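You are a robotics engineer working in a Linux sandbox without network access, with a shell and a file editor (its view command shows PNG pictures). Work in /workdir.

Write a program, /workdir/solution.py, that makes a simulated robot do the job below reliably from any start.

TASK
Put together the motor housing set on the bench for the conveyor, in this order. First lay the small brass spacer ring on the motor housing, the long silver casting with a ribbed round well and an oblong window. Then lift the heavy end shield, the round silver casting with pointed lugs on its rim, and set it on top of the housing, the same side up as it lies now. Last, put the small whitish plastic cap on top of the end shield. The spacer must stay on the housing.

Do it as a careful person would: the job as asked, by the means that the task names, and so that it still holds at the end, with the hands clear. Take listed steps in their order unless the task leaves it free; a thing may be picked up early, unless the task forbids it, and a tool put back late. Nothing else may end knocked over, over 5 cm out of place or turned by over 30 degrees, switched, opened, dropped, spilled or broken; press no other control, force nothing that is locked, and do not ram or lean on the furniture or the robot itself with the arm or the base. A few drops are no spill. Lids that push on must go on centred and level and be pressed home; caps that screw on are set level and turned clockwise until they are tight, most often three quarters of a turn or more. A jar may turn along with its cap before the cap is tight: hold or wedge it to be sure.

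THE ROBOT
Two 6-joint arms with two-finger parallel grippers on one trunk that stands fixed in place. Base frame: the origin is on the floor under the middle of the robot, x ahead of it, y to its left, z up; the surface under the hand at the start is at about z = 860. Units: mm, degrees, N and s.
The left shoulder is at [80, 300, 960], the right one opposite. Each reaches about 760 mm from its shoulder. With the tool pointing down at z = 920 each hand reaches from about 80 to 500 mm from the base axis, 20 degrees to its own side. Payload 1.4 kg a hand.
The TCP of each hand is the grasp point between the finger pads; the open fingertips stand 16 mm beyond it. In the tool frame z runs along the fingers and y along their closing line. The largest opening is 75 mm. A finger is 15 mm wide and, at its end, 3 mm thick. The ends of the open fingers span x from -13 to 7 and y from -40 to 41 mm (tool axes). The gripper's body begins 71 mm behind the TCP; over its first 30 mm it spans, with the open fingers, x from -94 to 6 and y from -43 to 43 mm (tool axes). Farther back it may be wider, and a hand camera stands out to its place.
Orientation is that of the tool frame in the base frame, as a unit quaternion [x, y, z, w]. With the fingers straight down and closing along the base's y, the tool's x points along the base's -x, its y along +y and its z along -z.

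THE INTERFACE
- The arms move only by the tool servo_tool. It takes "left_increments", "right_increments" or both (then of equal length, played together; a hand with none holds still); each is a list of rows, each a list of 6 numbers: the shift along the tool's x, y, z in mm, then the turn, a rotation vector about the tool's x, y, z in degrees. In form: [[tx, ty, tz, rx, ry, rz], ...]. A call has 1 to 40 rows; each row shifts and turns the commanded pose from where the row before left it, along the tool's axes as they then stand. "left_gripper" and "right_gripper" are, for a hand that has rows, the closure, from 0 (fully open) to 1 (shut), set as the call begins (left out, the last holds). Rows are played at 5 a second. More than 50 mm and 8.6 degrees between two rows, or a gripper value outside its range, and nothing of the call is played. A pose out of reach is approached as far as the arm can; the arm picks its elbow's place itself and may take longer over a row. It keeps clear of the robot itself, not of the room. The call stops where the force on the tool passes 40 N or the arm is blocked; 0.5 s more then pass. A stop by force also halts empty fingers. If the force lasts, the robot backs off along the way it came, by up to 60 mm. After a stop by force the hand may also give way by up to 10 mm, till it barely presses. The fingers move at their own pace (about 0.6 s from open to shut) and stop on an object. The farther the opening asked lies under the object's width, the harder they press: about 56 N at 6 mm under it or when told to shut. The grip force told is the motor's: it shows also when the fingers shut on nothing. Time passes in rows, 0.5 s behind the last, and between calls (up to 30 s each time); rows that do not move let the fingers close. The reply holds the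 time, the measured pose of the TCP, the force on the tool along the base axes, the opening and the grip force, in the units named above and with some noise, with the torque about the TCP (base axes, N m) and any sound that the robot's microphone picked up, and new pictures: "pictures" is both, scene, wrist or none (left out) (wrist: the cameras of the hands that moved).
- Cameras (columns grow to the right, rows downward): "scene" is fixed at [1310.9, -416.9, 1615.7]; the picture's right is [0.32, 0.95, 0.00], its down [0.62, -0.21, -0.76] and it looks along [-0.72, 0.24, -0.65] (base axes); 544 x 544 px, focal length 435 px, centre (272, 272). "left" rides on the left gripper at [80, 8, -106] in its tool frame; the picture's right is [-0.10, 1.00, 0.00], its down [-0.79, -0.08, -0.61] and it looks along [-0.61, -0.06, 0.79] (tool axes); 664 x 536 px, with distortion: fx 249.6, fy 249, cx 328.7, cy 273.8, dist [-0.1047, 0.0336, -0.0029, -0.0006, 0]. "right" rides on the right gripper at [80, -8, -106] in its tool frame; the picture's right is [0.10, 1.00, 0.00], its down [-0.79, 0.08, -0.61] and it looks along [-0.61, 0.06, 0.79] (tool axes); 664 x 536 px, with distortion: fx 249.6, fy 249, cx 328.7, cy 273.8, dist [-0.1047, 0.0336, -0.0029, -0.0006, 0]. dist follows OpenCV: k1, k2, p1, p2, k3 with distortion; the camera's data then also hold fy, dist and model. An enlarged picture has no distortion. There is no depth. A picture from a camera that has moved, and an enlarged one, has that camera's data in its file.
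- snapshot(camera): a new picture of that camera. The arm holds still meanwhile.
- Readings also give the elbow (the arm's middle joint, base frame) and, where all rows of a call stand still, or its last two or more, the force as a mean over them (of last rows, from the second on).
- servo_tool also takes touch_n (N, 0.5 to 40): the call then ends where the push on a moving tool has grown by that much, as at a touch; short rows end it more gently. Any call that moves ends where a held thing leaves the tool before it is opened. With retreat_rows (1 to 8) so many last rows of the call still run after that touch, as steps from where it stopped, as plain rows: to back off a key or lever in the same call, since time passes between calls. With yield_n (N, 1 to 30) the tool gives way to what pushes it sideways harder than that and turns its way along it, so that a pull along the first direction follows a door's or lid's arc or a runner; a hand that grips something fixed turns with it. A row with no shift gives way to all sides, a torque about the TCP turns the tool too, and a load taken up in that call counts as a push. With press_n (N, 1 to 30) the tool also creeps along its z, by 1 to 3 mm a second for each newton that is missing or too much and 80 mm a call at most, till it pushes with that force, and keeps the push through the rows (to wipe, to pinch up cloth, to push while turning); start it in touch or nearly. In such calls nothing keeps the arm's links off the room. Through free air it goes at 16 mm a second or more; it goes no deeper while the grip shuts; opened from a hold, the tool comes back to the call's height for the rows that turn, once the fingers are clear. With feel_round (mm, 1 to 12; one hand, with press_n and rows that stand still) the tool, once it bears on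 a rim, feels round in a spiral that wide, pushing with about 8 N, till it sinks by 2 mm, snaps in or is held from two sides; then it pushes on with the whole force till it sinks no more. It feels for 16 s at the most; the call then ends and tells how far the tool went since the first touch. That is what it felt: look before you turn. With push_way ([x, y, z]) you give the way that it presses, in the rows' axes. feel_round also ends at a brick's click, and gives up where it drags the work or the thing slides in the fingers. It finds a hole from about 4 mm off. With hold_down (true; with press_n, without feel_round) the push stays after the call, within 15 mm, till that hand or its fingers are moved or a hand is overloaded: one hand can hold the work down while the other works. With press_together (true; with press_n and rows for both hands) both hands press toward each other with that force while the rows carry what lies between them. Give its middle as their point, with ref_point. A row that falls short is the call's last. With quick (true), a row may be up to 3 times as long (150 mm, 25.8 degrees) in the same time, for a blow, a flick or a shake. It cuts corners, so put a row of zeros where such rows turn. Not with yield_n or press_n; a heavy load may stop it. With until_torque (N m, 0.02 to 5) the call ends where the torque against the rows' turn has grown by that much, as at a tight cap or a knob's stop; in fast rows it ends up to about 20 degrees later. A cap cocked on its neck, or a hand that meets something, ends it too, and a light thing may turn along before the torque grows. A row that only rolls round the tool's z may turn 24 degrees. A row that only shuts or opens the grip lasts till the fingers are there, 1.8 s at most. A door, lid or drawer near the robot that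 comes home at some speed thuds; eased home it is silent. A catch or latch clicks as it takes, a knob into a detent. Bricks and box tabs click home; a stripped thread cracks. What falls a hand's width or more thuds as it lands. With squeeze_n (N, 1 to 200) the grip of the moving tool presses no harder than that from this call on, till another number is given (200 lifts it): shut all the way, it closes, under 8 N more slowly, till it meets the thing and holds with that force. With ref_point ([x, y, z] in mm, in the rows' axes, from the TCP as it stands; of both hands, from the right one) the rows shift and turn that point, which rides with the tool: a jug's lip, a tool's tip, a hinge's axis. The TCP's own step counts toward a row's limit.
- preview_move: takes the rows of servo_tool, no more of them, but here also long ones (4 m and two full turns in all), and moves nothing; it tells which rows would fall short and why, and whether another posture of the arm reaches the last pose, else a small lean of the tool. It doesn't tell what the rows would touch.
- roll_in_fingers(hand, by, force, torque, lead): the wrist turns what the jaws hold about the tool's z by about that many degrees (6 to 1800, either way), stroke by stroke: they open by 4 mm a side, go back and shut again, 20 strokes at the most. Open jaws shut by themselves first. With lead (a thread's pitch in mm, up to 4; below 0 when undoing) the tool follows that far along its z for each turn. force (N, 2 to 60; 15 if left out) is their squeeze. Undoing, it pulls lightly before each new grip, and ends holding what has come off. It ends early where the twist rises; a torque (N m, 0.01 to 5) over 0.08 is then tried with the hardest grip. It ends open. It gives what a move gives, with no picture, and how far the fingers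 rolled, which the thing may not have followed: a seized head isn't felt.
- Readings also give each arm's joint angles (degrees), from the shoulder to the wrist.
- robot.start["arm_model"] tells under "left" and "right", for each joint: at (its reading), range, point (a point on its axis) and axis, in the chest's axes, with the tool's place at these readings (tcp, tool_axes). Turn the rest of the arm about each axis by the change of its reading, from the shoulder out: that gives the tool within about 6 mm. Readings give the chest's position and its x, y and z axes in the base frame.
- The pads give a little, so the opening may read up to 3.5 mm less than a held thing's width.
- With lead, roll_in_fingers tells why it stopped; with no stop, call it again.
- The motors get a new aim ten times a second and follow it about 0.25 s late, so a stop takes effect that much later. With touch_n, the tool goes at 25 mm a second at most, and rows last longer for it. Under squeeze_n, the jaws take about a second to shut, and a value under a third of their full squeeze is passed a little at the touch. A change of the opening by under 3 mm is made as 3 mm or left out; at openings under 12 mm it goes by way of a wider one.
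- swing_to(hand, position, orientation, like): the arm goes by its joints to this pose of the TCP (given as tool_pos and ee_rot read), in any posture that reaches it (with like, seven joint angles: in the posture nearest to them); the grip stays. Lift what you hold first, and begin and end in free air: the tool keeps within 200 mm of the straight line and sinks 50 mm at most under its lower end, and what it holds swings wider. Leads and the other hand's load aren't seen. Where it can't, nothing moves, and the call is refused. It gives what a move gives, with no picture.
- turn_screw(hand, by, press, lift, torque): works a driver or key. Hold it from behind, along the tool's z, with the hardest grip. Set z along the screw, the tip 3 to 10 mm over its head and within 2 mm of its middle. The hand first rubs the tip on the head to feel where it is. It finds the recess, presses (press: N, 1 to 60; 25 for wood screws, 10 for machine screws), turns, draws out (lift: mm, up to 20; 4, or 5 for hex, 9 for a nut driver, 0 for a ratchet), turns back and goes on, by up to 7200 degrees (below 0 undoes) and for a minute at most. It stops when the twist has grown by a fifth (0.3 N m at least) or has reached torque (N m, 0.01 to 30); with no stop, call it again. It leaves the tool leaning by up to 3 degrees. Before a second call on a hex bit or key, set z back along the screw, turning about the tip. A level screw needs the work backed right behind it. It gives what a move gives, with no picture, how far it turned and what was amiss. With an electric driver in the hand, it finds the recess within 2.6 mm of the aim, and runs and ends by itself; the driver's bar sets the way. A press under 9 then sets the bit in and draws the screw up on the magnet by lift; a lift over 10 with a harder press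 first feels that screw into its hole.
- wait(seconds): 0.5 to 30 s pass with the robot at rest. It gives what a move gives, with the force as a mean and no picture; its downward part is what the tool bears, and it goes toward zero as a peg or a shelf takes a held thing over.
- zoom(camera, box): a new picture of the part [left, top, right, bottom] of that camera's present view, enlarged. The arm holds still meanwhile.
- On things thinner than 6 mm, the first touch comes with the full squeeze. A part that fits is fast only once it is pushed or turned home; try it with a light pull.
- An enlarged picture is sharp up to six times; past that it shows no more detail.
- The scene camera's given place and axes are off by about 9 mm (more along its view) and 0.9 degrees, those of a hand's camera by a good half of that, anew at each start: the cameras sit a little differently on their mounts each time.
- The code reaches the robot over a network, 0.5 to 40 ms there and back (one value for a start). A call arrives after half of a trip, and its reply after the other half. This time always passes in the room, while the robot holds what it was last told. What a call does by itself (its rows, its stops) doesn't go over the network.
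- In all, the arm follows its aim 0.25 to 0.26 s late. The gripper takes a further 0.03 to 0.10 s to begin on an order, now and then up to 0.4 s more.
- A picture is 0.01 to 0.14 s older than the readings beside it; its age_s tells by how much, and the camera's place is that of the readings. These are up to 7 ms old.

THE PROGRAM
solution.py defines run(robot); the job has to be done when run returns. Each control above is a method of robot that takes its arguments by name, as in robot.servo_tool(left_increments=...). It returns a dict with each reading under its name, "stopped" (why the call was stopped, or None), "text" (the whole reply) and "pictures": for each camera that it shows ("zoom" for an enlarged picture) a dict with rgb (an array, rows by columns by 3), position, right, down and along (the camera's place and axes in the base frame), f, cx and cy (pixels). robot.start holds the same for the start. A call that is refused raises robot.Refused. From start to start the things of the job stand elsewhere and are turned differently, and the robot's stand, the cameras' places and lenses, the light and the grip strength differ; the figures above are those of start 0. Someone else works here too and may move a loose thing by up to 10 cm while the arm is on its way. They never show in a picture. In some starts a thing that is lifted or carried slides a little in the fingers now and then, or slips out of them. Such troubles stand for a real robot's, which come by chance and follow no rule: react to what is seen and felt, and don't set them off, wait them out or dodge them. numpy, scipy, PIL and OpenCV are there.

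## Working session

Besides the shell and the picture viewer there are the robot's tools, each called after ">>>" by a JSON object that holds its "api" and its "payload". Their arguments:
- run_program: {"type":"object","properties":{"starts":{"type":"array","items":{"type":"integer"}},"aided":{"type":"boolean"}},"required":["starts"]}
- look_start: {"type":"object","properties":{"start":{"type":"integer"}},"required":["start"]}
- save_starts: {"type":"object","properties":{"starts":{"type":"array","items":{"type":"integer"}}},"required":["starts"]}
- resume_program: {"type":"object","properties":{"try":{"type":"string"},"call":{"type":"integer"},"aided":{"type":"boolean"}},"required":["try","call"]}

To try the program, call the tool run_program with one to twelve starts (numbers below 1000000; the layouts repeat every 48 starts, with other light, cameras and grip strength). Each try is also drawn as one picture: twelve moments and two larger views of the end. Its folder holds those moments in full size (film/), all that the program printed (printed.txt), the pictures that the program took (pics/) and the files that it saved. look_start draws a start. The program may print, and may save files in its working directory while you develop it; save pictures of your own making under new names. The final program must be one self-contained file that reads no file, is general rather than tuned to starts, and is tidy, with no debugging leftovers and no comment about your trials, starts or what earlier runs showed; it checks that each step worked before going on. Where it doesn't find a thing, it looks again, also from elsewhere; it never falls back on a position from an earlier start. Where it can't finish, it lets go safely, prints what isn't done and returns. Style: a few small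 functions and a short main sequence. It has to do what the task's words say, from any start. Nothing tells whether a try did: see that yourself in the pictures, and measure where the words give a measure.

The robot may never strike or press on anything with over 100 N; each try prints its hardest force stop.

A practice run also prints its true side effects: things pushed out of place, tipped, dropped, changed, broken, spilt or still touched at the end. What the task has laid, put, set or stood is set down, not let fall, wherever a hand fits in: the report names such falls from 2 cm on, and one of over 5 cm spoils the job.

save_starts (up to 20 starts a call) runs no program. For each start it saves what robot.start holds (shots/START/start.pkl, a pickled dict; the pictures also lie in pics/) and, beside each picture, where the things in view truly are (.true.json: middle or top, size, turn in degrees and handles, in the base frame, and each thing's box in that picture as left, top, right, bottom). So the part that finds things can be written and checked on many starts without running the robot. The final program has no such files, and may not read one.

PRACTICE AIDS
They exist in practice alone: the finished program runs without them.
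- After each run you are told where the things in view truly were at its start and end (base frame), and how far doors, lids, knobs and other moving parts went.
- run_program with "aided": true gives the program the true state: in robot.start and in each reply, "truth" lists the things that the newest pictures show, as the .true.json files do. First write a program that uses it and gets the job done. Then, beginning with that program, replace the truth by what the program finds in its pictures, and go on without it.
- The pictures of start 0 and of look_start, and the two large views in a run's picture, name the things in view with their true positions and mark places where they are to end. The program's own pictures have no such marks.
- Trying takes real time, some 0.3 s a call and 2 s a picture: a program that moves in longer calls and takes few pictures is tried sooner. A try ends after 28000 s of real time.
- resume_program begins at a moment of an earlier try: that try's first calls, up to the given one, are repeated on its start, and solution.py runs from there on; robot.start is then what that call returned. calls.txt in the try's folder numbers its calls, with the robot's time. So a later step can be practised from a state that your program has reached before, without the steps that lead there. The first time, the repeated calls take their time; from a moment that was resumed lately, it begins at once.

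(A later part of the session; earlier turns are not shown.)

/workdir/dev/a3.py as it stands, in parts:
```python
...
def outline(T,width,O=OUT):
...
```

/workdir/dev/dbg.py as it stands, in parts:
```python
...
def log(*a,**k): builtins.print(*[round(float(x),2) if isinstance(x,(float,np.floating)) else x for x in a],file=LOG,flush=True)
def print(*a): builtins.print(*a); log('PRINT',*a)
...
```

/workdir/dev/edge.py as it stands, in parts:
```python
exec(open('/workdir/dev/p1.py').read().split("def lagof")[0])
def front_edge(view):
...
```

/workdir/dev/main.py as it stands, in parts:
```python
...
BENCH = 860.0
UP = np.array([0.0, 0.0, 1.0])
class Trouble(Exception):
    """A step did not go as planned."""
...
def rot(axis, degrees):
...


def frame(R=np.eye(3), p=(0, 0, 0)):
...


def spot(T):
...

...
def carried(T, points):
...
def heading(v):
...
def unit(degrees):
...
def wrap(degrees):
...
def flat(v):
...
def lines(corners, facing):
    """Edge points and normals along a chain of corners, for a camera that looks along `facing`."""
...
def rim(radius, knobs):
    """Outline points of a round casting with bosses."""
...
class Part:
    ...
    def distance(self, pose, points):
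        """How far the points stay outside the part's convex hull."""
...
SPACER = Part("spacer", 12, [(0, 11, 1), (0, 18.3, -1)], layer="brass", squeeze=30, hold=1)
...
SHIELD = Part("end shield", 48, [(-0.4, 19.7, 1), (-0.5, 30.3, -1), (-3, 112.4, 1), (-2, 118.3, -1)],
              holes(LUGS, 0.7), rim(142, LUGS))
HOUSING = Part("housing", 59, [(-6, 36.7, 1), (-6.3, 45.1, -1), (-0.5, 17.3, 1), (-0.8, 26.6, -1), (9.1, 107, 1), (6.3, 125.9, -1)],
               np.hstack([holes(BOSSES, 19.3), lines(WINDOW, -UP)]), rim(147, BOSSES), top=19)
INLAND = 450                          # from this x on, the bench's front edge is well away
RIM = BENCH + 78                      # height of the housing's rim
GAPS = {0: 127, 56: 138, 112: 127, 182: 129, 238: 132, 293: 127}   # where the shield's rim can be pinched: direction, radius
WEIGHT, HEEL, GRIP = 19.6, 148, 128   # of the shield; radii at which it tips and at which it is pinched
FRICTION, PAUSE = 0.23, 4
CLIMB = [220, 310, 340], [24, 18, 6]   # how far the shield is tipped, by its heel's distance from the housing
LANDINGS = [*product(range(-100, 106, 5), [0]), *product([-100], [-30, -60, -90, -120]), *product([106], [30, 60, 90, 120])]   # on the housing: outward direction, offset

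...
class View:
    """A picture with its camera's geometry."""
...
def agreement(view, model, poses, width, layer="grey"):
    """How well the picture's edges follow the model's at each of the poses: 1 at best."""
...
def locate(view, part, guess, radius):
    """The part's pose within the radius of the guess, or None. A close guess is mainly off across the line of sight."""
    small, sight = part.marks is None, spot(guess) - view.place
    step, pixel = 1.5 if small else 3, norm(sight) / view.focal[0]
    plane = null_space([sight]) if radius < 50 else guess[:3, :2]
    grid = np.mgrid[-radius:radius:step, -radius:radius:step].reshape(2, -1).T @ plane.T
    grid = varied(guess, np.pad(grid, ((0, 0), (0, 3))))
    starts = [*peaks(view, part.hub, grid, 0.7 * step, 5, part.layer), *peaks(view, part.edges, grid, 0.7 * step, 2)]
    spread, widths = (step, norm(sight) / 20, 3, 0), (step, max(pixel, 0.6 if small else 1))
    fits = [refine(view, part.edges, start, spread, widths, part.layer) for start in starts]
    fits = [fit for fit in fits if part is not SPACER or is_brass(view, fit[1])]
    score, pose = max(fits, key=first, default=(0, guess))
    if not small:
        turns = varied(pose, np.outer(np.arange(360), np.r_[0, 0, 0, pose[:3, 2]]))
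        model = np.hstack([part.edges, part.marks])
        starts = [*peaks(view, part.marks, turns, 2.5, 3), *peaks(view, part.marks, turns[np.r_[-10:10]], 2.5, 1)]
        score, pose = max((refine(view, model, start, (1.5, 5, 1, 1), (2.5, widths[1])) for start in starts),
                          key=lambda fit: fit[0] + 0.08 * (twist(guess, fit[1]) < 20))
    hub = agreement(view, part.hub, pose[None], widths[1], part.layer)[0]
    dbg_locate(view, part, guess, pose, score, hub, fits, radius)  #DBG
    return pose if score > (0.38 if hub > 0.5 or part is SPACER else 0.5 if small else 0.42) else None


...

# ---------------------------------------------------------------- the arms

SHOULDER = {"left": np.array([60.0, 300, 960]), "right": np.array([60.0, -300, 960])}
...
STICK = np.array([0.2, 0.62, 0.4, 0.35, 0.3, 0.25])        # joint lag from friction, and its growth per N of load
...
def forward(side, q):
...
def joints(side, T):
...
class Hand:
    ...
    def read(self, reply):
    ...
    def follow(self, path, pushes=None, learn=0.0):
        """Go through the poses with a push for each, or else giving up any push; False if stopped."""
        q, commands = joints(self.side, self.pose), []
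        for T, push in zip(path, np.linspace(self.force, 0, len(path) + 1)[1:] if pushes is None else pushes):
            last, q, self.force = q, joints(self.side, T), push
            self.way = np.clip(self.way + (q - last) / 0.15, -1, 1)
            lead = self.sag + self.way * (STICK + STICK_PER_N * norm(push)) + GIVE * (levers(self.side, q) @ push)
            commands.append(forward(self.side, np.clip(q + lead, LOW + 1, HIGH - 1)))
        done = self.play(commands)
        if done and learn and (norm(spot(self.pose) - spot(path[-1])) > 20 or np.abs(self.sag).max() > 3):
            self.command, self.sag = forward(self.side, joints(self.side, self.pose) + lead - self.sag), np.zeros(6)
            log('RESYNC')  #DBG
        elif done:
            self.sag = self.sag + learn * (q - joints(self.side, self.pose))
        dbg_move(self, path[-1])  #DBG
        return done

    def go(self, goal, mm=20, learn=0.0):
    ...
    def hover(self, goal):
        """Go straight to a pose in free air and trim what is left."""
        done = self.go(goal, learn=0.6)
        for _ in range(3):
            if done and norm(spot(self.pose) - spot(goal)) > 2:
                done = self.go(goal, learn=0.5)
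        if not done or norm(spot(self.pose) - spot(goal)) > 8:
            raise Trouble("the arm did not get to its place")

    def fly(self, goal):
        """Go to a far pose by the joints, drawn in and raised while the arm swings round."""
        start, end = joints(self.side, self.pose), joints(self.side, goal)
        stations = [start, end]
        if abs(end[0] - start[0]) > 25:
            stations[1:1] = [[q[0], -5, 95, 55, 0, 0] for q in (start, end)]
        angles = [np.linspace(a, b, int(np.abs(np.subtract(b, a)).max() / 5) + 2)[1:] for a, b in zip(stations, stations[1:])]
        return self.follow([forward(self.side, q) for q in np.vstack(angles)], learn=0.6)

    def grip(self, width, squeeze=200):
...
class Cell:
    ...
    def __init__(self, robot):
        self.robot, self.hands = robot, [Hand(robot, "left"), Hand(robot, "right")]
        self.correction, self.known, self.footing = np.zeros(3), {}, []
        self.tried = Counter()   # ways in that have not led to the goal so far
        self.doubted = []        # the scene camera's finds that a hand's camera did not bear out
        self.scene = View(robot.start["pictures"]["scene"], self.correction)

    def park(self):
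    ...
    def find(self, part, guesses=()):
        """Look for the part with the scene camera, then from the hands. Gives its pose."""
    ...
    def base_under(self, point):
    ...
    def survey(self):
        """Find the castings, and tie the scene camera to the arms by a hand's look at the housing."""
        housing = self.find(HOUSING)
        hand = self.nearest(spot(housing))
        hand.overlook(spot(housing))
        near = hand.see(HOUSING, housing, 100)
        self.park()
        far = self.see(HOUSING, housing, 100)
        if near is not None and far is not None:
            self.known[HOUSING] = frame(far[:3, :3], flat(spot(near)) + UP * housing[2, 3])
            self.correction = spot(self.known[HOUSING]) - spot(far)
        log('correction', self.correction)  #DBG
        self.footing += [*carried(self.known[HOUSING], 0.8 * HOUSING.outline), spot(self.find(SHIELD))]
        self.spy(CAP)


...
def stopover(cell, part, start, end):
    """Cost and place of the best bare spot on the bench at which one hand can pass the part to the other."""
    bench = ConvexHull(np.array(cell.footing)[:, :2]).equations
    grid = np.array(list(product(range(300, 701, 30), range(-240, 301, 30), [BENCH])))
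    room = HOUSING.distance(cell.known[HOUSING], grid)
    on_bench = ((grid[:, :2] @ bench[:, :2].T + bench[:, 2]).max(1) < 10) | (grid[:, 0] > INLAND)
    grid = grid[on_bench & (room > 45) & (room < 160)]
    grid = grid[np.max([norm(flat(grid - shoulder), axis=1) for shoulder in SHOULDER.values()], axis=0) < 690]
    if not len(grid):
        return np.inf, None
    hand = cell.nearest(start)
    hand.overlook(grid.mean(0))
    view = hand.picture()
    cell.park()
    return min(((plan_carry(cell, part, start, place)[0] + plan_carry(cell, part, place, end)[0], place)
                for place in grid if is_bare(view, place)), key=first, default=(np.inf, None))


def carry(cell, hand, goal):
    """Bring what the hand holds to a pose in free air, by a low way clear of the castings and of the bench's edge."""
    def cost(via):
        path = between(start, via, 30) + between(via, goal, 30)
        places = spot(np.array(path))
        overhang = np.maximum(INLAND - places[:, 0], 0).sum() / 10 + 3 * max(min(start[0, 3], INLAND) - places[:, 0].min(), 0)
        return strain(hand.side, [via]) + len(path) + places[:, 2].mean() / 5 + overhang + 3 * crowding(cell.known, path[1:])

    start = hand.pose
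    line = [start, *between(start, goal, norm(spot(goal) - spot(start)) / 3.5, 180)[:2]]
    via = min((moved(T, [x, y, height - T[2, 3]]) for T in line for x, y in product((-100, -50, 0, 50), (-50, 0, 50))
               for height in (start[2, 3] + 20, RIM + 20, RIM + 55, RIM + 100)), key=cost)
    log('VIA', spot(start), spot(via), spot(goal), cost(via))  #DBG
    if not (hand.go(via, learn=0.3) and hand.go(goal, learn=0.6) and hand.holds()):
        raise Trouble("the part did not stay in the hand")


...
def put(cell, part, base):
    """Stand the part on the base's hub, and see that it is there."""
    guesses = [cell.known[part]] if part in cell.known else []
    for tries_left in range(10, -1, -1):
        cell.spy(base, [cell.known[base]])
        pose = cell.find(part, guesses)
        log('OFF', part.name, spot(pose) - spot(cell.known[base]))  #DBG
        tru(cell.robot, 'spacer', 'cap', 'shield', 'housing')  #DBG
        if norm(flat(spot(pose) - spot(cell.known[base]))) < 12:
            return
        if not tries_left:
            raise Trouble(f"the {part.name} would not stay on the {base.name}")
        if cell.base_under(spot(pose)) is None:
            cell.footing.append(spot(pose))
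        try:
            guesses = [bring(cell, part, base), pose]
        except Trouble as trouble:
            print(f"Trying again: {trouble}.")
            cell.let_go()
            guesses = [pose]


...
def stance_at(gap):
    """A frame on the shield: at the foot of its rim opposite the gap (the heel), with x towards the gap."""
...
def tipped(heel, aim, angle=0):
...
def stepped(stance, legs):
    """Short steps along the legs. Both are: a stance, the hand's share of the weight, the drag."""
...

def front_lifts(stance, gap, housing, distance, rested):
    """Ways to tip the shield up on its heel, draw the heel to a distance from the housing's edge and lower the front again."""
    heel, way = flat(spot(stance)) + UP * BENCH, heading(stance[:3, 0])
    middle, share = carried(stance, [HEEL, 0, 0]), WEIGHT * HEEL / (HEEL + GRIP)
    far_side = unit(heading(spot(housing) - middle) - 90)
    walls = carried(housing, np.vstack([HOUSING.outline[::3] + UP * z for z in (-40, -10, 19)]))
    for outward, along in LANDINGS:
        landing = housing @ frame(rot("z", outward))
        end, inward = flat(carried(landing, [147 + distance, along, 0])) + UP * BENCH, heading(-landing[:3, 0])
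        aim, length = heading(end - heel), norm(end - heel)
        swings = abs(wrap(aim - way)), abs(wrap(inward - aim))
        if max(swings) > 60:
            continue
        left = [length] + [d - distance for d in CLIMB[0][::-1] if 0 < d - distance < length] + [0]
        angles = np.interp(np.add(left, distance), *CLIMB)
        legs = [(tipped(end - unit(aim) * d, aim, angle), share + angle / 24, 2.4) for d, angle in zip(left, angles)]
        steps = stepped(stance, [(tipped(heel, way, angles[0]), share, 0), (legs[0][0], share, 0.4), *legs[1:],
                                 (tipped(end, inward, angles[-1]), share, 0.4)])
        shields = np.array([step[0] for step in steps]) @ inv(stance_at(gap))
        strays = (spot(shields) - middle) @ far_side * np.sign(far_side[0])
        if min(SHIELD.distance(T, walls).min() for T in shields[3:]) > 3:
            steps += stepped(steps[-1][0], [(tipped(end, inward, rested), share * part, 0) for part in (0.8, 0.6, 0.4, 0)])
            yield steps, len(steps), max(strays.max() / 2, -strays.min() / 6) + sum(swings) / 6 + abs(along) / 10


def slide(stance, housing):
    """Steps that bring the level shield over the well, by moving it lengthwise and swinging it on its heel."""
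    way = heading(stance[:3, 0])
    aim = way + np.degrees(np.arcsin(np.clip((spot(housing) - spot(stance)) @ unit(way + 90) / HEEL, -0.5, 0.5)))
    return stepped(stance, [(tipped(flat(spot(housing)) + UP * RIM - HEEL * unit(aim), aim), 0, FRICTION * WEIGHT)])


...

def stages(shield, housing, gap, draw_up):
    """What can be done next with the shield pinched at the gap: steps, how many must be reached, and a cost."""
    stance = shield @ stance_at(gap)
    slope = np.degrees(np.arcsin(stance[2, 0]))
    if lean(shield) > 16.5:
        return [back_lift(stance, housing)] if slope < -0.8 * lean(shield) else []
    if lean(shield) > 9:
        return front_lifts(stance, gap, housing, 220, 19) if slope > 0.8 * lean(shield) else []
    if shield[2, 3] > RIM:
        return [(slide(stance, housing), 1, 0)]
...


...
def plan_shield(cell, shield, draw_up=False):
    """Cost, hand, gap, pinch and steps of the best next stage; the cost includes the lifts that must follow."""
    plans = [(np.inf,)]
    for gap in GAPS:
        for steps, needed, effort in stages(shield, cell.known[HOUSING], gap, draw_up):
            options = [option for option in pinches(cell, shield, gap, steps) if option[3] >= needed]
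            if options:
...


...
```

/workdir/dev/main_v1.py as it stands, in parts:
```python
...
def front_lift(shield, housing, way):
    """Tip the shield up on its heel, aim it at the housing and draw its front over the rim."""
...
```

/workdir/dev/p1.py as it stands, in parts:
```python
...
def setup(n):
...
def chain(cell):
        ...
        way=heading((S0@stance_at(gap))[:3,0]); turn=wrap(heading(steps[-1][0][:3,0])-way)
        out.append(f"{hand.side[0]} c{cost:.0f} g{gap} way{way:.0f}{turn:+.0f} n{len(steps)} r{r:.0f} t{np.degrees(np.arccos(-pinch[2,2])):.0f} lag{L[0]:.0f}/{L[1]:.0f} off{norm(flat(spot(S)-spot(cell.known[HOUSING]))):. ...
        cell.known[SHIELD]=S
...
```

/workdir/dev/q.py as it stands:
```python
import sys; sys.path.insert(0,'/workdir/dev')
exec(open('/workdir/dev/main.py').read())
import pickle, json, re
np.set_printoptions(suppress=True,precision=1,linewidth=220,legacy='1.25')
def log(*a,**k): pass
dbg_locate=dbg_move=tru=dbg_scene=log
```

```bash
cd /workdir && python3 - <<'E'
s=open('dev/main.py').read()
def rep(a,b,n=1):
    global s
    assert s.count(a)==n,(s.count(a),a)
    s=s.replace(a,b)
rep('''    return pose if score > (0.38 if hub > 0.5 or part is SPACER else 0.5 if small else 0.42) else None''',
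'''    enough = 0.31 if radius < 20 else 0.37 if hub > 0.5 or part is SPACER else 0.45
    return pose if score > enough else None''')
rep('''INLAND = 450                          # from this x on, the bench's front edge is well away
''','')
rep('''# ---------------------------------------------------------------- the arms
''','''def front_edge(views):
    """The x of the bench's front edge; the more cautious reading counts."""
    model, readings = lines([(0, y, 0) for y in range(-240, 241, 60)], -UP), []
    for view in views:
        poses = np.array([frame(rot("z", turn), [x, view.place[1], BENCH]) for x in range(220, 450, 3) for turn in range(-7, 8)])
        scores = agreement(view, model, poses, 3)
        readings += [poses[scores.argmax(), 0, 3]] if scores.max() > 0.4 else []
    return max(readings, default=400)


# ---------------------------------------------------------------- the arms
''')
rep('''        self.correction, self.known, self.footing = np.zeros(3), {}, []
''','''        self.correction, self.known = np.zeros(3), {}
''')
rep('''        self.scene = View(robot.start["pictures"]["scene"], self.correction)
''','''        self.scene, *views = (View(robot.start["pictures"][camera], self.correction) for camera in ("scene", "left", "right"))
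        self.edge = front_edge(views)
''')
rep('''        self.footing += [*carried(self.known[HOUSING], 0.8 * HOUSING.outline), spot(self.find(SHIELD))]
''','''        self.find(SHIELD)
''')
rep('''    bench = ConvexHull(np.array(cell.footing)[:, :2]).equations
''','')
rep('''    on_bench = ((grid[:, :2] @ bench[:, :2].T + bench[:, 2]).max(1) < 10) | (grid[:, 0] > INLAND)
    grid = grid[on_bench & (room > 45) & (room < 160)]''','''    grid = grid[(grid[:, 0] > cell.edge + 65) & (room > 45) & (room < 160)]''')
rep('''        overhang = np.maximum(INLAND - places[:, 0], 0).sum() / 10 + 3 * max(min(start[0, 3], INLAND) - places[:, 0].min(), 0)''',
'''        overhang = np.maximum(inland - places[:, 0], 0).sum() / 10 + 3 * max(min(start[0, 3], inland) - places[:, 0].min(), 0)''')
rep('''    start = hand.pose
''','''    start, inland = hand.pose, cell.edge + 100
''')
rep('''        if cell.base_under(spot(pose)) is None:
            cell.footing.append(spot(pose))
''','')
rep('''def front_lifts(stance, gap, housing, distance, rested):''','''def front_lifts(cell, stance, gap, distance, rested):''')
rep('''    heel, way = flat(spot(stance)) + UP * BENCH, heading(stance[:3, 0])
''','''    housing, heel, way = cell.known[HOUSING], flat(spot(stance)) + UP * BENCH, heading(stance[:3, 0])
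''')
rep('''        if max(swings) > 60:
''','''        inland = min(heel[0], end[0]) - cell.edge
        if max(swings) > 60 or inland < MARGIN:
''')
rep('''sum(swings) / 6 + abs(along) / 10''','''sum(swings) / 6 + abs(along) / 10 + max(90 - inland, 0) / 2''')
rep('''FRICTION, PAUSE = 0.23, 4
''','''FRICTION, PAUSE = 0.23, 4
MARGIN = 25
''')
rep('''def stages(shield, housing, gap, draw_up):''','''def stages(cell, shield, gap, draw_up):''')
rep('''    stance = shield @ stance_at(gap)
    slope =''','''    stance, housing = shield @ stance_at(gap), cell.known[HOUSING]
    slope =''')
rep("front_lifts(stance, gap, housing, ","front_lifts(cell, stance, gap, ",2)
rep("stages(shield, cell.known[HOUSING], gap, draw_up)","stages(cell, shield, gap, draw_up)")
open('dev/main.py','w').write(s)
p=open('dev/p1.py').read()
p=p.replace('''        out.append(f"{hand.side[0]} c''','''        m=min(T[0,3] for T,_,_ in steps)-cell.edge; mc=min((T@inv(stance_at(gap)))[0,3] for T,_,_ in steps)-cell.edge
        out.append((f"<{m:.0f},{mc:.0f}> " if steps[-1][0][2,3]<870 else '')+f"{hand.side[0]} c''').replace(" r{r:.0f} t{"," t{").replace(" lag{L[0]:.0f}/{L[1]:.0f}","")
open('dev/p1.py','w').write(p)
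E
time python3 dev/p1.py
```

```text
0 <287,265> r c49 g56 way107-17 n27 t36 off243 | r c20 g238 way-88+3 n21 t40 off0 (1s)
1 <133,155> r c79 g293 way81-1 n24 t36 off250 | r c50 g112 way-101+22 n21 t52 off0 (1s)
2 <115,167> r c46 g56 way57+23 n27 t36 off243 | r c18 g238 way-98+3 n21 t36 off0 (1s)
3 <114,143> r c39 g0 way78+2 n20 t28 off245 | r c20 g182 way-98+15 n20 t40 off0 (1s)
4 <188,176> r c38 g0 way98-18 n26 t28 off243 | r c16 g182 way-98+3 n21 t32 off0 (1s)
5 <151,140> r c43 g0 way92-6 n25 t32 off243 | r c20 g182 way-92+3 n21 t40 off0 (1s)
6 <242,200> r c54 g112 way112-16 n23 t40 off243 | r c26 g293 way-83+2 n21 t48 off0 (1s)
7 <227,222> r c60 g182 way92-7 n20 t36 off245 | r c24 g0 way-97+8 n21 t48 off0 (1s)
8 <202,171> r c50 g238 way112-32 n30 t32 off243 | r c20 g56 way-102-3 n21 t40 off0 (1s)
9 <202,209> r c41 g182 way87+0 n20 t32 off243 | r c24 g0 way-95-3 n21 t36 off0 (0s)
10 <146,179> r c58 g0 way68+9 n23 t40 off243 | r c26 g182 way-101+3 n21 t52 off0 (1s)
11 (100) | <200,195> r c100 g56 way92-8 n29 t52 off243 | r c56 g238 way-94+2 n19 t52 off32 | l c22 g56 way86-1 n2 t44 off0 (3s)
12 <213,183> r c49 g293 way113-28 n26 t32 off243 | r c18 g112 way-96-2 n21 t36 off0 (1s)
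13 <140,129> r c48 g238 way94-14 n28 t32 off243 | r c22 g56 way-102-3 n21 t44 off0 (1s)
14 (108) | <125,133> r c108 g0 way87-22 n27 t52 off243 | r c59 g182 way-113+3 n20 t52 off16 | l c40 g56 way124-5 n2 t52 off0 (1s)
15 <159,119> r c59 g293 way109-35 n28 t36 off243 | r c16 g112 way-107-2 n21 t32 off0 (1s)
16 <225,207> r c44 g182 way91+2 n21 t32 off243 | r c21 g0 way-89-3 n21 t36 off0 (1s)
17 (inf) | <123,119> r c139 g56 way62+0 n31 t52 off339 | <123,156> l c83 g56 way62-5 n26 t48 off243 | l c29 g238 way-121+3 n21 t52 off0 (2s)
18 <225,203> r c56 g182 way100-22 n28 t36 off243 | r c24 g0 way-104-3 n21 t48 off0 (1s)
19 (177) | <239,194> l c177 g56 way108-20 n28 t52 off271 | r c92 g238 way-90+4 n16 t52 off138 | l c22 g182 way-142+2 n8 t44 off0 (1s)
20 <172,205> r c60 g238 way58+14 n28 t44 off243 | r c26 g56 way-110-3 n21 t52 off0 (1s)
21 <225,243> r c58 g0 way71+19 n26 t44 off243 | r c22 g182 way-88+3 n21 t40 off0 (1s)
22 <245,234> r c48 g0 way88+2 n21 t36 off243 | r c23 g182 way-88+3 n21 t44 off0 (0s)
23 <65,121> l c85 g238 way54+4 n29 t52 off243 | l c29 g56 way-124-3 n21 t52 off0 (1s)
24 (93) | <165,177> l c93 g182 way85-26 n29 t52 off243 | l c48 g0 way-123-3 n21 t52 off0 (1s)
25 <222,231> r c46 g182 way70+19 n24 t36 off243 | r c18 g0 way-93-3 n21 t36 off0 (1s)
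26 <245,234> r c46 g182 way86+9 n20 t36 off243 | r c21 g0 way-87-3 n21 t36 off0 (0s)
27 <109,160> r c43 g56 way65+5 n22 t36 off243 | r c22 g238 way-108+3 n21 t44 off0 (1s)
28 <164,124> r c46 g293 way111-24 n26 t28 off243 | r c20 g112 way-94-2 n21 t36 off0 (1s)
29 <219,214> r c60 g182 way92-13 n22 t32 off250 | r c26 g0 way-103+20 n21 t52 off0 (1s)
30 (92) | <88,141> r c92 g238 way68+14 n27 t36 off271 | r c53 g56 way-100+22 n21 t48 off39 | l c22 g238 way104-14 n4 t44 off0 (2s)
31 <163,193> r c41 g56 way71+14 n23 t36 off243 | r c18 g238 way-93+3 n21 t36 off0 (1s)
32 <136,141> r c39 g182 way74+11 n26 t28 off243 | r c16 g0 way-97-3 n21 t32 off0 (1s)
33 <248,231> r c56 g182 way94+0 n24 t48 off243 | r c24 g0 way-88-3 n21 t48 off0 (1s)
34 <188,208> r c46 g182 way82-2 n22 t32 off243 | r c19 g0 way-102-3 n21 t36 off0 (1s)
35 <221,216> r c51 g182 way92-10 n21 t36 off243 | r c24 g0 way-100-3 n21 t44 off0 (0s)
36 (119) | <200,180> r c119 g182 way92-12 n26 t52 off243 | r c65 g0 way-102-2 n18 t52 off48 | l c35 g182 way78+2 n3 t52 off0 (1s)
37 <213,205> r c49 g182 way92-7 n20 t36 off243 | r c24 g0 way-97-3 n21 t44 off0 (0s)
38 <235,233> r c46 g182 way87+3 n20 t36 off243 | r c24 g0 way-92-3 n21 t44 off0 (0s)
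39 <246,214> r c63 g0 way99-5 n22 t44 off243 | r c26 g182 way-84+3 n21 t52 off0 (0s)
40 <185,228> r c53 g112 way66+12 n25 t44 off243 | r c26 g293 way-101+2 n21 t48 off0 (1s)
41 <171,149> r c38 g293 way97-7 n25 t28 off243 | r c16 g112 way-91-2 n21 t32 off0 (1s)
42 (inf) | <82,-2> r c209 g56 way84-17 n40 t48 off339 | (132) | <82,102> l c132 g56 way67-5 n26 t52 off243 | r c71 g238 way-116+1 n17 t52 off64 | l c31 g238 way-115+3 n4 t52 off0 (1s)
43 <262,228> r c43 g112 way111-11 n22 t32 off243 | r c20 g293 way-79+2 n21 t36 off0 (1s)
44 <128,118> r c56 g182 way96-20 n23 t28 off250 | r c24 g0 way-106+20 n21 t44 off0 (1s)
45 <231,204> r c37 g112 way100-7 n24 t28 off243 | r c16 g293 way-86+2 n21 t32 off0 (1s)
46 <193,178> r c44 g293 way103-25 n25 t28 off243 | r c18 g112 way-103-2 n21 t36 off0 (1s)
47 <169,175> r c44 g56 way70+22 n26 t28 off243 | r c18 g238 way-86+3 n21 t36 off0 (1s)
real	0m19.633s
user	0m34.412s
sys	0m0.573s
```

```bash
cd /workdir && python3 - <<'E'
s=open('dev/main.py').read()
def rep(a,b,n=1):
    global s
    assert s.count(a)==n,(s.count(a),a)
    s=s.replace(a,b)
a=s.index('def front_lifts('); b=s.index('def slide(')
s=s[:a]+'''def front_lift(cell, stance, gap, end, facing, rested):
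    """Tip the shield up on its heel, draw the heel to a point, face a direction and lower the front to an angle."""
    housing, heel, way = cell.known[HOUSING], flat(spot(stance)) + UP * BENCH, heading(stance[:3, 0])
    aim, length, share = heading(end - heel), norm(end - heel), WEIGHT * HEEL / (HEEL + GRIP)
    swings = abs(wrap(aim - way)), abs(wrap(facing - aim))
    if max(swings) > 60 or min(heel[0], end[0]) < cell.edge + 25:
        return []
    left = [length] + [d for d in CLIMB[0][::-1] if d < length]
    angles = np.interp(left, *CLIMB) if rested else [CLIMB[1][-1]] * len(left)
    legs = [(tipped(end - unit(aim) * d, aim, angle), share + angle / 24, 2.4) for d, angle in zip(left, angles)]
    steps = stepped(stance, [(tipped(heel, way, angles[0]), share, 0), (legs[0][0], share, 0.4), *legs[1:],
                             (tipped(end, facing, angles[-1]), share, 0.4)])
    shields = np.array([stance] + [step[0] for step in steps]) @ inv(stance_at(gap))
    walls = carried(housing, np.vstack([HOUSING.outline[::3] + UP * z for z in (-40, -10, 19)]))
    room, middles = [SHIELD.distance(T, walls).min() for T in shields], spot(shields)
    if min(room[4:]) < min(3, room[0] - 6) or middles[:, 0].min() < min(cell.edge + 70, middles[0, 0] - 10):
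        return []
    far_side = unit(heading(spot(housing) - middles[0]) - 90)
    strays = (middles - middles[0]) @ far_side * np.sign(far_side[0])
    steps += stepped(steps[-1][0], [(tipped(end, facing, rested), share * part, 0) for part in (0.8, 0.6, 0.4, 0)])
    risk = max(strays.max() / 2, -strays.min() / 6) + max(cell.edge + 90 - min(heel[0], end[0]), 0) / 2
    return [(steps, len(steps), risk + sum(swings) / 6)]


def landings(cell, stance, gap):
    """Ways to rest the shield's front on the housing's rim."""
    for outward, along in LANDINGS:
        landing = cell.known[HOUSING] @ frame(rot("z", outward))
        end = flat(carried(landing, [367, along, 0])) + UP * BENCH
        for steps, needed, cost in front_lift(cell, stance, gap, end, heading(-landing[:3, 0]), 19):
            yield steps, needed, cost + abs(along) / 10


def shunts(cell, stance, gap):
    """Ways to draw the shield to another place on the bench."""
    for swing, length in product((0, -25, 25), (60, 110, 160)):
        aim = heading(stance[:3, 0]) + swing
        yield from front_lift(cell, stance, gap, flat(spot(stance)) + UP * BENCH + length * unit(aim), aim, 0)


'''+s[b:]
rep("CLIMB = [220, 310, 340], [24, 18, 6]   # how far the shield is tipped, by its heel's distance from the housing","CLIMB = [0, 90, 120], [24, 18, 6]     # how far the shield is tipped, by the way that its heel has left to go")
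rep("MARGIN = 25\n","")
rep("front_lifts(cell, stance, gap, 220, 19) if slope","landings(cell, stance, gap) if slope")
rep("    return front_lifts(cell, stance, gap, *((340, 0) if draw_up else (220, 19)))","    return (shunts if shunt else landings)(cell, stance, gap)")
s=s.replace("draw_up","shunt")
rep('''        if done and learn and (norm(spot(self.pose) - spot(path[-1])) > 20 or np.abs(self.sag).max() > 3):
            self.command, self.sag = forward(self.side, joints(self.side, self.pose) + lead - self.sag), np.zeros(6)
            log('RESYNC')  #DBG
        elif done:
            self.sag = self.sag + learn * (q - joints(self.side, self.pose))
''','''        if done:
            self.sag = np.clip(self.sag + learn * (q - joints(self.side, self.pose)), -3, 3)
''')
rep('''        done = self.go(goal, learn=0.6)
        for _ in range(3):''','''        sag, done = self.sag, self.go(goal, learn=0.6)
        for _ in range(3):''')
rep('''            raise Trouble("the arm did not get to its place")''','''            self.sag = sag
            raise Trouble("the arm did not get to its place")''')
rep('''        return self.follow([forward(self.side, q) for q in np.vstack(angles)], learn=0.6)
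''','''        if self.follow([forward(self.side, q) for q in np.vstack(angles)], learn=0.6) and np.abs(self.sag).max() > 2.5:
            self.command, self.sag = forward(self.side, joints(self.side, self.pose) + self.way * STICK), np.zeros(6)
            log('RESYNC')  #DBG
''')
open('dev/main.py','w').write(s)
E
time python3 dev/p1.py 1 11 14 17 19 23 24 30 36 42 44
cat > dev/p2.py <<'E'
exec(open('/workdir/dev/p1.py').read().split("def one")[0])
import time
def one(a):
    n,seed=a; rng=np.random.default_rng(seed); cell=setup(n); t=time.time()
    S0=cell.known[SHIELD]
    if seed%2:   # dropped flat somewhere on the planned way
        plan=plan_shield(cell,S0)
        if plan[0]>90: plan=min(plan,plan_shield(cell,S0,True),key=first)
        cost,hand,gap,pinch,steps=plan; H=cell.known[HOUSING]; walls=carried(H,np.vstack([HOUSING.outline[::3]+UP*z for z in(-40,-10,19)]))
        for T,_,_ in steps:
            S=tipped(spot(T),heading(T[:3,0]))@inv(stance_at(gap))
            if SHIELD.distance(S,walls).min()<-3: break
            cell.known[SHIELD]=S
    else:
        H=cell.known[HOUSING]; walls=carried(H,np.vstack([HOUSING.outline[::3]+UP*z for z in(-40,-10,19)]))
        while True:
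            S=frame(rot('z',rng.uniform(-25,25))@S0[:3,:3],spot(S0)+unit(rng.uniform(0,360))*rng.uniform(50,100))
            if SHIELD.distance(S,walls).min()>3 and S[0,3]>cell.edge+110: break
        cell.known[SHIELD]=S
    return f"{n} {'drop' if seed%2 else 'move'} {chain(cell)} ({time.time()-t:.0f}s)"
from multiprocessing import Pool
with Pool() as P: out=P.map(one,[(n,int(sys.argv[1])+2*n) for n in range(48)])
print('\n'.join(o for o in out if '(' in o[:10]))
E
time python3 dev/p2.py 1
```

```text
1 <133,155> r c79 g293 way81-1 n24 t36 off250 | r c50 g112 way-101+22 n21 t52 off0 (1s)
11 (100) | <200,195> r c100 g56 way92-8 n29 t52 off243 | r c56 g238 way-94+2 n19 t52 off32 | l c22 g56 way86-1 n2 t44 off0 (9s)
14 (108) | <125,133> r c108 g0 way87-22 n27 t52 off243 | r c59 g182 way-113+3 n20 t52 off16 | l c40 g56 way124-5 n2 t52 off0 (4s)
17 (inf) | <215,146> r c90 g112 way118+0 n17 t24 off390 | <76,139> l c65 g56 way62-5 n21 t48 off243 | l c29 g238 way-121+3 n21 t52 off0 (8s)
19 (177) | <239,194> l c177 g56 way108-20 n28 t52 off271 | r c92 g238 way-90+4 n16 t52 off138 | l c22 g182 way-142+2 n8 t44 off0 (6s)
23 <65,121> l c85 g238 way54+4 n29 t52 off243 | l c29 g56 way-124-3 n21 t52 off0 (1s)
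24 (93) | <165,177> l c93 g182 way85-26 n29 t52 off243 | l c48 g0 way-123-3 n21 t52 off0 (5s)
30 (92) | <88,141> r c92 g238 way68+14 n27 t36 off271 | r c53 g56 way-100+22 n21 t48 off39 | l c22 g238 way104-14 n4 t44 off0 (7s)
36 (119) | <200,180> r c119 g182 way92-12 n26 t52 off243 | r c65 g0 way-102-2 n18 t52 off48 | l c35 g182 way78+2 n3 t52 off0 (3s)
42 (inf) | <199,86> r c153 g112 way140+0 n17 t32 off379 | (121) | <70,85> l c121 g56 way84-22 n25 t52 off243 | r c71 g238 way-116+1 n17 t52 off64 | l c31 g238 way-115+3 n4 t52 off0 (7s)
44 <128,118> r c56 g182 way96-20 n23 t28 off250 | r c24 g0 way-106+20 n21 t44 off0 (0s)
0 drop (113) | <336,235> r c69 g182 way-133+0 n13 t28 off358 | <255,236> r c49 g56 way101-16 n23 t32 off243 | r c20 g238 way-93+3 n21 t40 off0 (6s)
1 drop (300) | <190,164> r c96 g112 way-100+0 n13 t24 off359 | <141,163> r c77 g293 way81-1 n20 t36 off250 | r c50 g112 way-101+22 n21 t52 off0 (2s)
3 drop (134) | <177,151> r c56 g182 way-100+0 n13 t28 off355 | <119,147> r c39 g0 way78+2 n20 t28 off245 | r c20 g182 way-98+15 n20 t40 off0 (3s)
5 drop (177) | <124,143> r c69 g182 way-82+0 n13 t40 off354 | <151,138> r c41 g0 way96-10 n20 t32 off243 | r c20 g182 way-92+3 n21 t40 off0 (2s)
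7 drop (299) | <259,239> r c79 g0 way-98+0 n13 t44 off352 | <225,239> r c53 g182 way84+1 n19 t36 off245 | r c24 g0 way-97+8 n21 t48 off0 (4s)
9 drop (270) | <223,209> r c61 g0 way-96+0 n13 t36 off354 | <199,208> r c42 g182 way86+1 n20 t32 off243 | r c24 g0 way-95-3 n21 t36 off0 (3s)
11 drop (223) | <196,200> r c120 g238 way-88+0 n13 t32 off369 | (100) | <201,199> r c100 g56 way90-6 n22 t52 off243 | r c56 g238 way-94+2 n19 t52 off32 | l c22 g56 way86-1 n2 t44 off0 (18s)
14 drop (108) | <144,172> r c108 g0 way77-12 n21 t52 off243 | r c59 g182 way-113+3 n20 t52 off16 | l c40 g56 way124-5 n2 t52 off0 (6s)
16 drop (254) | <196,213> r c60 g0 way-83+0 n13 t36 off351 | <225,209> r c40 g182 way99-6 n21 t32 off243 | r c21 g0 way-89-3 n21 t36 off0 (5s)
19 drop (331) | <261,256> r c159 g238 way-92+0 n13 t28 off387 | (135) | <245,253> l c135 g56 way86+2 n20 t48 off271 | r c92 g238 way-90+4 n16 t52 off138 | l c22 g182 way-142+2 n8 t44 off0 (11s)
20 drop (99) | <258,218> r c65 g56 way-105+0 n13 t24 off369 | <184,217> r c50 g238 way77-5 n21 t44 off243 | r c26 g56 way-110-3 n21 t52 off0 (5s)
21 drop (267) | <261,247> r c70 g182 way-95+0 n16 t40 off404 | <216,209> r c47 g0 way83+2 n26 t32 off243 | r c20 g182 way-93+3 n21 t40 off0 (2s)
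22 drop (228) | <315,184> r c76 g112 way-152+0 n13 t36 off325 | <181,162> r c50 g0 way96-16 n22 t32 off243 | r c18 g182 way-98+3 n21 t36 off0 (3s)
23 drop (99) | <204,141> r c80 g56 way-115+0 n13 t32 off369 | <83,139> l c60 g238 way67-9 n23 t48 off243 | l c29 g56 way-124-3 n21 t52 off0 (3s)
24 drop (96) | <174,186> l c96 g182 way85-26 n23 t52 off243 | l c48 g0 way-123-3 n21 t52 off0 (7s)
25 drop (264) | <246,232> r c55 g0 way-96+0 n13 t32 off351 | <222,231> r c38 g182 way86+3 n19 t28 off243 | r c18 g0 way-93-3 n21 t36 off0 (3s)
26 drop (280) | <240,241> r c68 g0 way-89+0 n13 t44 off354 | <245,234> r c44 g182 way93+2 n20 t36 off243 | r c21 g0 way-87-3 n21 t36 off0 (3s)
29 drop (287) | <250,232> r c77 g0 way-97+0 n13 t32 off357 | <219,232> r c53 g182 way85-6 n21 t32 off250 | r c26 g0 way-103+20 n21 t52 off0 (3s)
30 drop (109) | <215,155> r c108 g56 way-114+0 n17 t28 off423 | (91) | <100,153> r c91 g238 way68+14 n26 t36 off271 | r c53 g56 way-100+22 n21 t48 off39 | l c22 g238 way104-14 n4 t44 off0 (14s)
32 drop (245) | <152,141> r c45 g0 way-94+0 n13 t28 off354 | <136,141> r c30 g182 way88-3 n20 t24 off243 | r c16 g0 way-97-3 n21 t32 off0 (2s)
33 drop (296) | <220,236> r c80 g0 way-83+0 n13 t48 off351 | <248,233> r c54 g182 way99-5 n18 t48 off243 | r c24 g0 way-88-3 n21 t48 off0 (3s)
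35 drop (216) | <228,221> r c78 g0 way-93+0 n13 t52 off354 | <219,221> r c49 g182 way89-7 n20 t36 off243 | r c24 g0 way-100-3 n21 t44 off0 (3s)
36 drop (117) | <200,180> r c117 g182 way100-20 n22 t52 off243 | r c65 g0 way-102-2 n18 t52 off48 | l c35 g182 way78+2 n3 t52 off0 (5s)
37 drop (201) | <288,154> r c75 g293 way-155+0 n13 t32 off331 | <152,139> r c52 g182 way94-14 n22 t32 off245 | r c18 g0 way-102+8 n21 t36 off0 (3s)
38 drop (99) | <235,233> r c59 g0 way-91+0 n13 t28 off354 | <235,233> r c43 g182 way91-1 n20 t36 off243 | r c24 g0 way-92-3 n21 t44 off0 (2s)
40 drop (102) | <289,247> r c69 g293 way-107+0 n13 t28 off354 | <202,244> r c54 g112 way72+6 n21 t44 off243 | r c26 g293 way-101+2 n21 t48 off0 (2s)
41 drop (143) | <131,156> r c57 g112 way-80+0 n13 t32 off354 | <171,149> r c35 g293 way101-11 n20 t28 off243 | r c16 g112 way-91-2 n21 t32 off0 (3s)
42 drop (121) | <70,85> l c121 g56 way84-22 n25 t52 off243 | r c71 g238 way-116+1 n17 t52 off64 | l c31 g238 way-115+3 n4 t52 off0 (6s)
43 drop (184) | <293,204> r c65 g238 way-127+0 n13 t28 off340 | <230,205> r c45 g112 way107-12 n20 t28 off243 | r c18 g293 way-84+2 n21 t36 off0 (4s)
44 drop (186) | <114,121> r c85 g0 way-87+0 n13 t32 off359 | <128,120> r c54 g182 way95-19 n23 t28 off250 | r c24 g0 way-106+20 n21 t44 off0 (2s)
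45 drop (140) | <177,213> r c58 g293 way-76+0 n13 t32 off354 | <231,203> r c35 g112 way103-10 n21 t28 off243 | r c16 g293 way-86+2 n21 t32 off0 (5s)
47 drop (117) | <183,180> r c51 g238 way-91+0 n13 t28 off379 | <172,175> r c35 g56 way87+5 n22 t24 off243 | r c18 g238 way-86+3 n21 t36 off0 (4s)
real	0m26.660s
user	0m50.851s
sys	0m0.178s

real	1m35.816s
user	2m51.916s
sys	0m0.451s
```

```bash
cd /workdir && time python3 dev/p2.py 0; python3 dev/p2.py 200
```

```text
1 move (103) | <76,111> r c103 g293 way69+11 n21 t40 off271 | r c47 g112 way-101+26 n22 t52 off20 | l c22 g56 way-131+2 n2 t44 off0 (2s)
7 move (199) | <235,121> r c105 g293 way-140+0 n13 t28 off366 | <150,122> r c87 g182 way109-24 n23 t32 off271 | r c43 g0 way-97+30 n23 t52 off0 (2s)
11 move (102) | <200,200> r c102 g56 way85-1 n28 t52 off243 | r c56 g238 way-94+2 n19 t52 off32 | l c22 g56 way86-1 n2 t44 off0 (7s)
14 move (101) | <224,200> r c101 g0 way105-30 n29 t52 off243 | r c52 g182 way-103+3 n20 t52 off16 | l c38 g0 way78-1 n1 t52 off0 (7s)
17 move (inf) | <197,127> r c118 g112 way93+25 n23 t28 off453 | <58,115> l c79 g56 way62-5 n28 t52 off243 | l c29 g238 way-121+3 n21 t52 off0 (7s)
19 move (162) | <237,194> l c162 g56 way107-19 n25 t48 off271 | r c92 g238 way-90+4 n16 t52 off138 | l c22 g182 way-142+2 n8 t44 off0 (2s)
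23 move (106) | <233,139> r c88 g293 way129+0 n17 t24 off327 | <99,122> l c60 g238 way74-21 n26 t44 off243 | l c24 g56 way-129-3 n21 t48 off0 (7s)
30 move (99) | <120,177> r c99 g238 way59+23 n27 t44 off259 | r c57 g56 way-100+26 n22 t52 off17 | l c24 g0 way-130+0 n1 t44 off0 (7s)
36 move (144) | <264,206> r c144 g182 way109-19 n29 t52 off243 | r c73 g0 way-92-2 n18 t52 off48 | l c29 g182 way88+2 n3 t52 off0 (3s)
42 move (inf) | <225,149> r c164 g56 way96+25 n19 t36 off438 | (127) | <86,133> r c127 g0 way65+7 n25 t52 off243 | r c70 g182 way-106+2 n18 t52 off48 | l c50 g0 way74-2 n3 t52 off0 (9s)
6 move (228) | <304,162> r c80 g182 way-164-0 n17 t48 off348 | <112,151> r c37 g56 way70+11 n20 t28 off243 | r c18 g238 way-97+3 n21 t36 off0 (3s)
11 move (99) | <140,133> r c99 g56 way86-7 n37 t52 off245 | r c53 g238 way-99+12 n19 t52 off21 | l c22 g56 way91-4 n2 t44 off0 (8s)
14 move (97) | <97,131> r c97 g0 way76-11 n28 t52 off243 | r c59 g182 way-113+3 n20 t52 off16 | l c40 g56 way124-5 n2 t52 off0 (6s)
19 move (inf) | <261,227> r c169 g56 way104+0 n17 t28 off426 | (146) | <254,227> l c146 g56 way104-16 n25 t52 off271 | r c92 g238 way-90+4 n16 t52 off138 | l c22 g182 way-142+2 n8 t44 off0 (10s)
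23 move (142) | <125,108> r c127 g293 way97+0 n13 t28 off328 | (106) | <125,108> l c106 g293 way97-39 n26 t52 off243 | l c35 g112 way-123-2 n21 t52 off0 (3s)
24 move (inf) | <236,154> r c105 g238 way149-25 n22 t28 off334 | <98,135> l c66 g182 way68-19 n25 t48 off243 | l c24 g0 way-133-3 n21 t48 off0 (5s)
30 move (95) | <112,113> r c95 g238 way90-8 n31 t28 off271 | r c53 g56 way-100+22 n21 t48 off39 | l c22 g238 way104-14 n4 t44 off0 (6s)
36 move (inf) | <301,282> r c158 g0 way-97+0 n20 t52 off507 | (125) | <232,218> r c125 g182 way85+0 n35 t52 off243 | r c67 g0 way-97-2 n18 t52 off48 | l c31 g182 way83+2 n3 t52 off0 (8s)
39 move (inf) | <294,182> r c104 g112 way-139+0 n20 t48 off411 | <182,152> r c50 g0 way109-25 n29 t36 off243 | r c20 g182 way-94+3 n21 t40 off0 (1s)
42 move (inf) | <204,140> r c179 g56 way91+25 n23 t44 off334 | (135) | <65,73> l c135 g0 way60-3 n32 t52 off243 | l c41 g182 way-121+3 n21 t52 off0 (7s)
real	0m39.994s
user	1m11.123s
sys	0m0.565s
```

```bash
cd /workdir; ls; ls dev; cat dev/mk.sh; wc -l dev/main.py; cat dev/dbg.py
```

```text
dev
pics
runs
shots
solution.py
start0
a2.py
a3.py
a4.py
a5.py
bare.py
capfit.py
core.py
crops.py
d1.py
dbg.py
e1.py
e10.py
e11.py
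e12.py
e13.py
e2.py
e3.py
e4.py
e5.py
e6.py
e7.py
e8.py
e9.py
edge.py
f1.py
feat.py
feat2.py
feat3.py
feat4.py
fits_cap.pkl
fits_spacer.pkl
fs.py
head.py
hl.sh
l1.py
l2.py
l3.py
lay.py
lg.sh
lib0.py
lib1.py
lib2.py
m0.png
m1.png
m2.png
m3.png
main.py
main_038.py
main_v1.py
mk.sh
mkset.py
mont.py
p1.py
p2.py
q.py
reach.py
rob.py
rows_cap.pkl
rows_spacer.pkl
rz.py
set.pkl
show.py
sum.py
t1.py
t2.py
t3.py
t4.py
t5.py
t6.py
util.py
v.png
vis.py
vis0.py
w1.py
x1.py
x2.py
x3.py
x4.py
x5.py
x6.py
#!/bin/bash
cd /workdir
if [ "$1" = final ]; then grep -v '#DBG' dev/main.py > solution.py; else cat dev/main.py dev/dbg.py $1 > solution.py; fi
python3 -c "import ast;ast.parse(open('solution.py').read())"; wc -l solution.py
937 dev/main.py
import builtins, pickle, re
LOG=open('log.txt','w')
def log(*a,**k): builtins.print(*[round(float(x),2) if isinstance(x,(float,np.floating)) else x for x in a],file=LOG,flush=True)
def print(*a): builtins.print(*a); log('PRINT',*a)
np.set_printoptions(suppress=True,precision=1,linewidth=220,legacy='1.25')
def dbg_move(s,E,tag=''):
    r=s.reply
    log(f"  t={r['time']} {s.side[0]} {tag} goal {E[:3,3]} err {s.pose[:3,3]-E[:3,3]} rot {Rotation.from_matrix(s.pose[:3,:3]@E[:3,:3].T).as_rotvec(degrees=True)} ff {s.force} lag {norm(s.pose[:3,3]-s.command[:3,3]):.0f} dq {joints(s.side,s.command)-joints(s.side,s.pose)} F {r[s.side+'_contact_force']} w {s.width} g {r[s.side+'_grip_force']}", ('STOP '+r["stopped"]) if r["stopped"] else "", *['ODD '+str(v)[:160] for k,v in r.items() if 'reach' in k or 'sound' in k or 'hear' in k])
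NLOC=[0]
def dbg_locate(view,part,guess,pose,score,hub,fits,radius):
    NLOC[0]+=1
    if score<0.55: pickle.dump((view.raw,part.name,guess,radius),open(f'loc{NLOC[0]:03d}.pkl','wb'))
    log(' LOC',NLOC[0],part.name,'from',view.place.round(),'at',spot(pose),'d',spot(pose)-spot(guess),'lean',lean(pose),'yaw',heading(pose[:3,0]),'score',score,'hub',hub,[round(float(f[0]),2) for f in fits])
def thing(r, name):
    for t in r.get("truth",[]):
        if name in t["name"].split()[-1]: return t
def tru(robot, *names):
    if 'truth' not in robot.start: return
    r = robot.snapshot(camera='scene')
    log('   TRUTH', [(n, t['centre'], t['yaw'], t['tilt']) for n in names for t in [thing(r, n)] if t]); return r
def dbg_scene(cell,P,half):
    if 'truth' in cell.robot.start: cell.robot.zoom(camera='scene',box=cell.scene.box(P-cell.correction,half))
```

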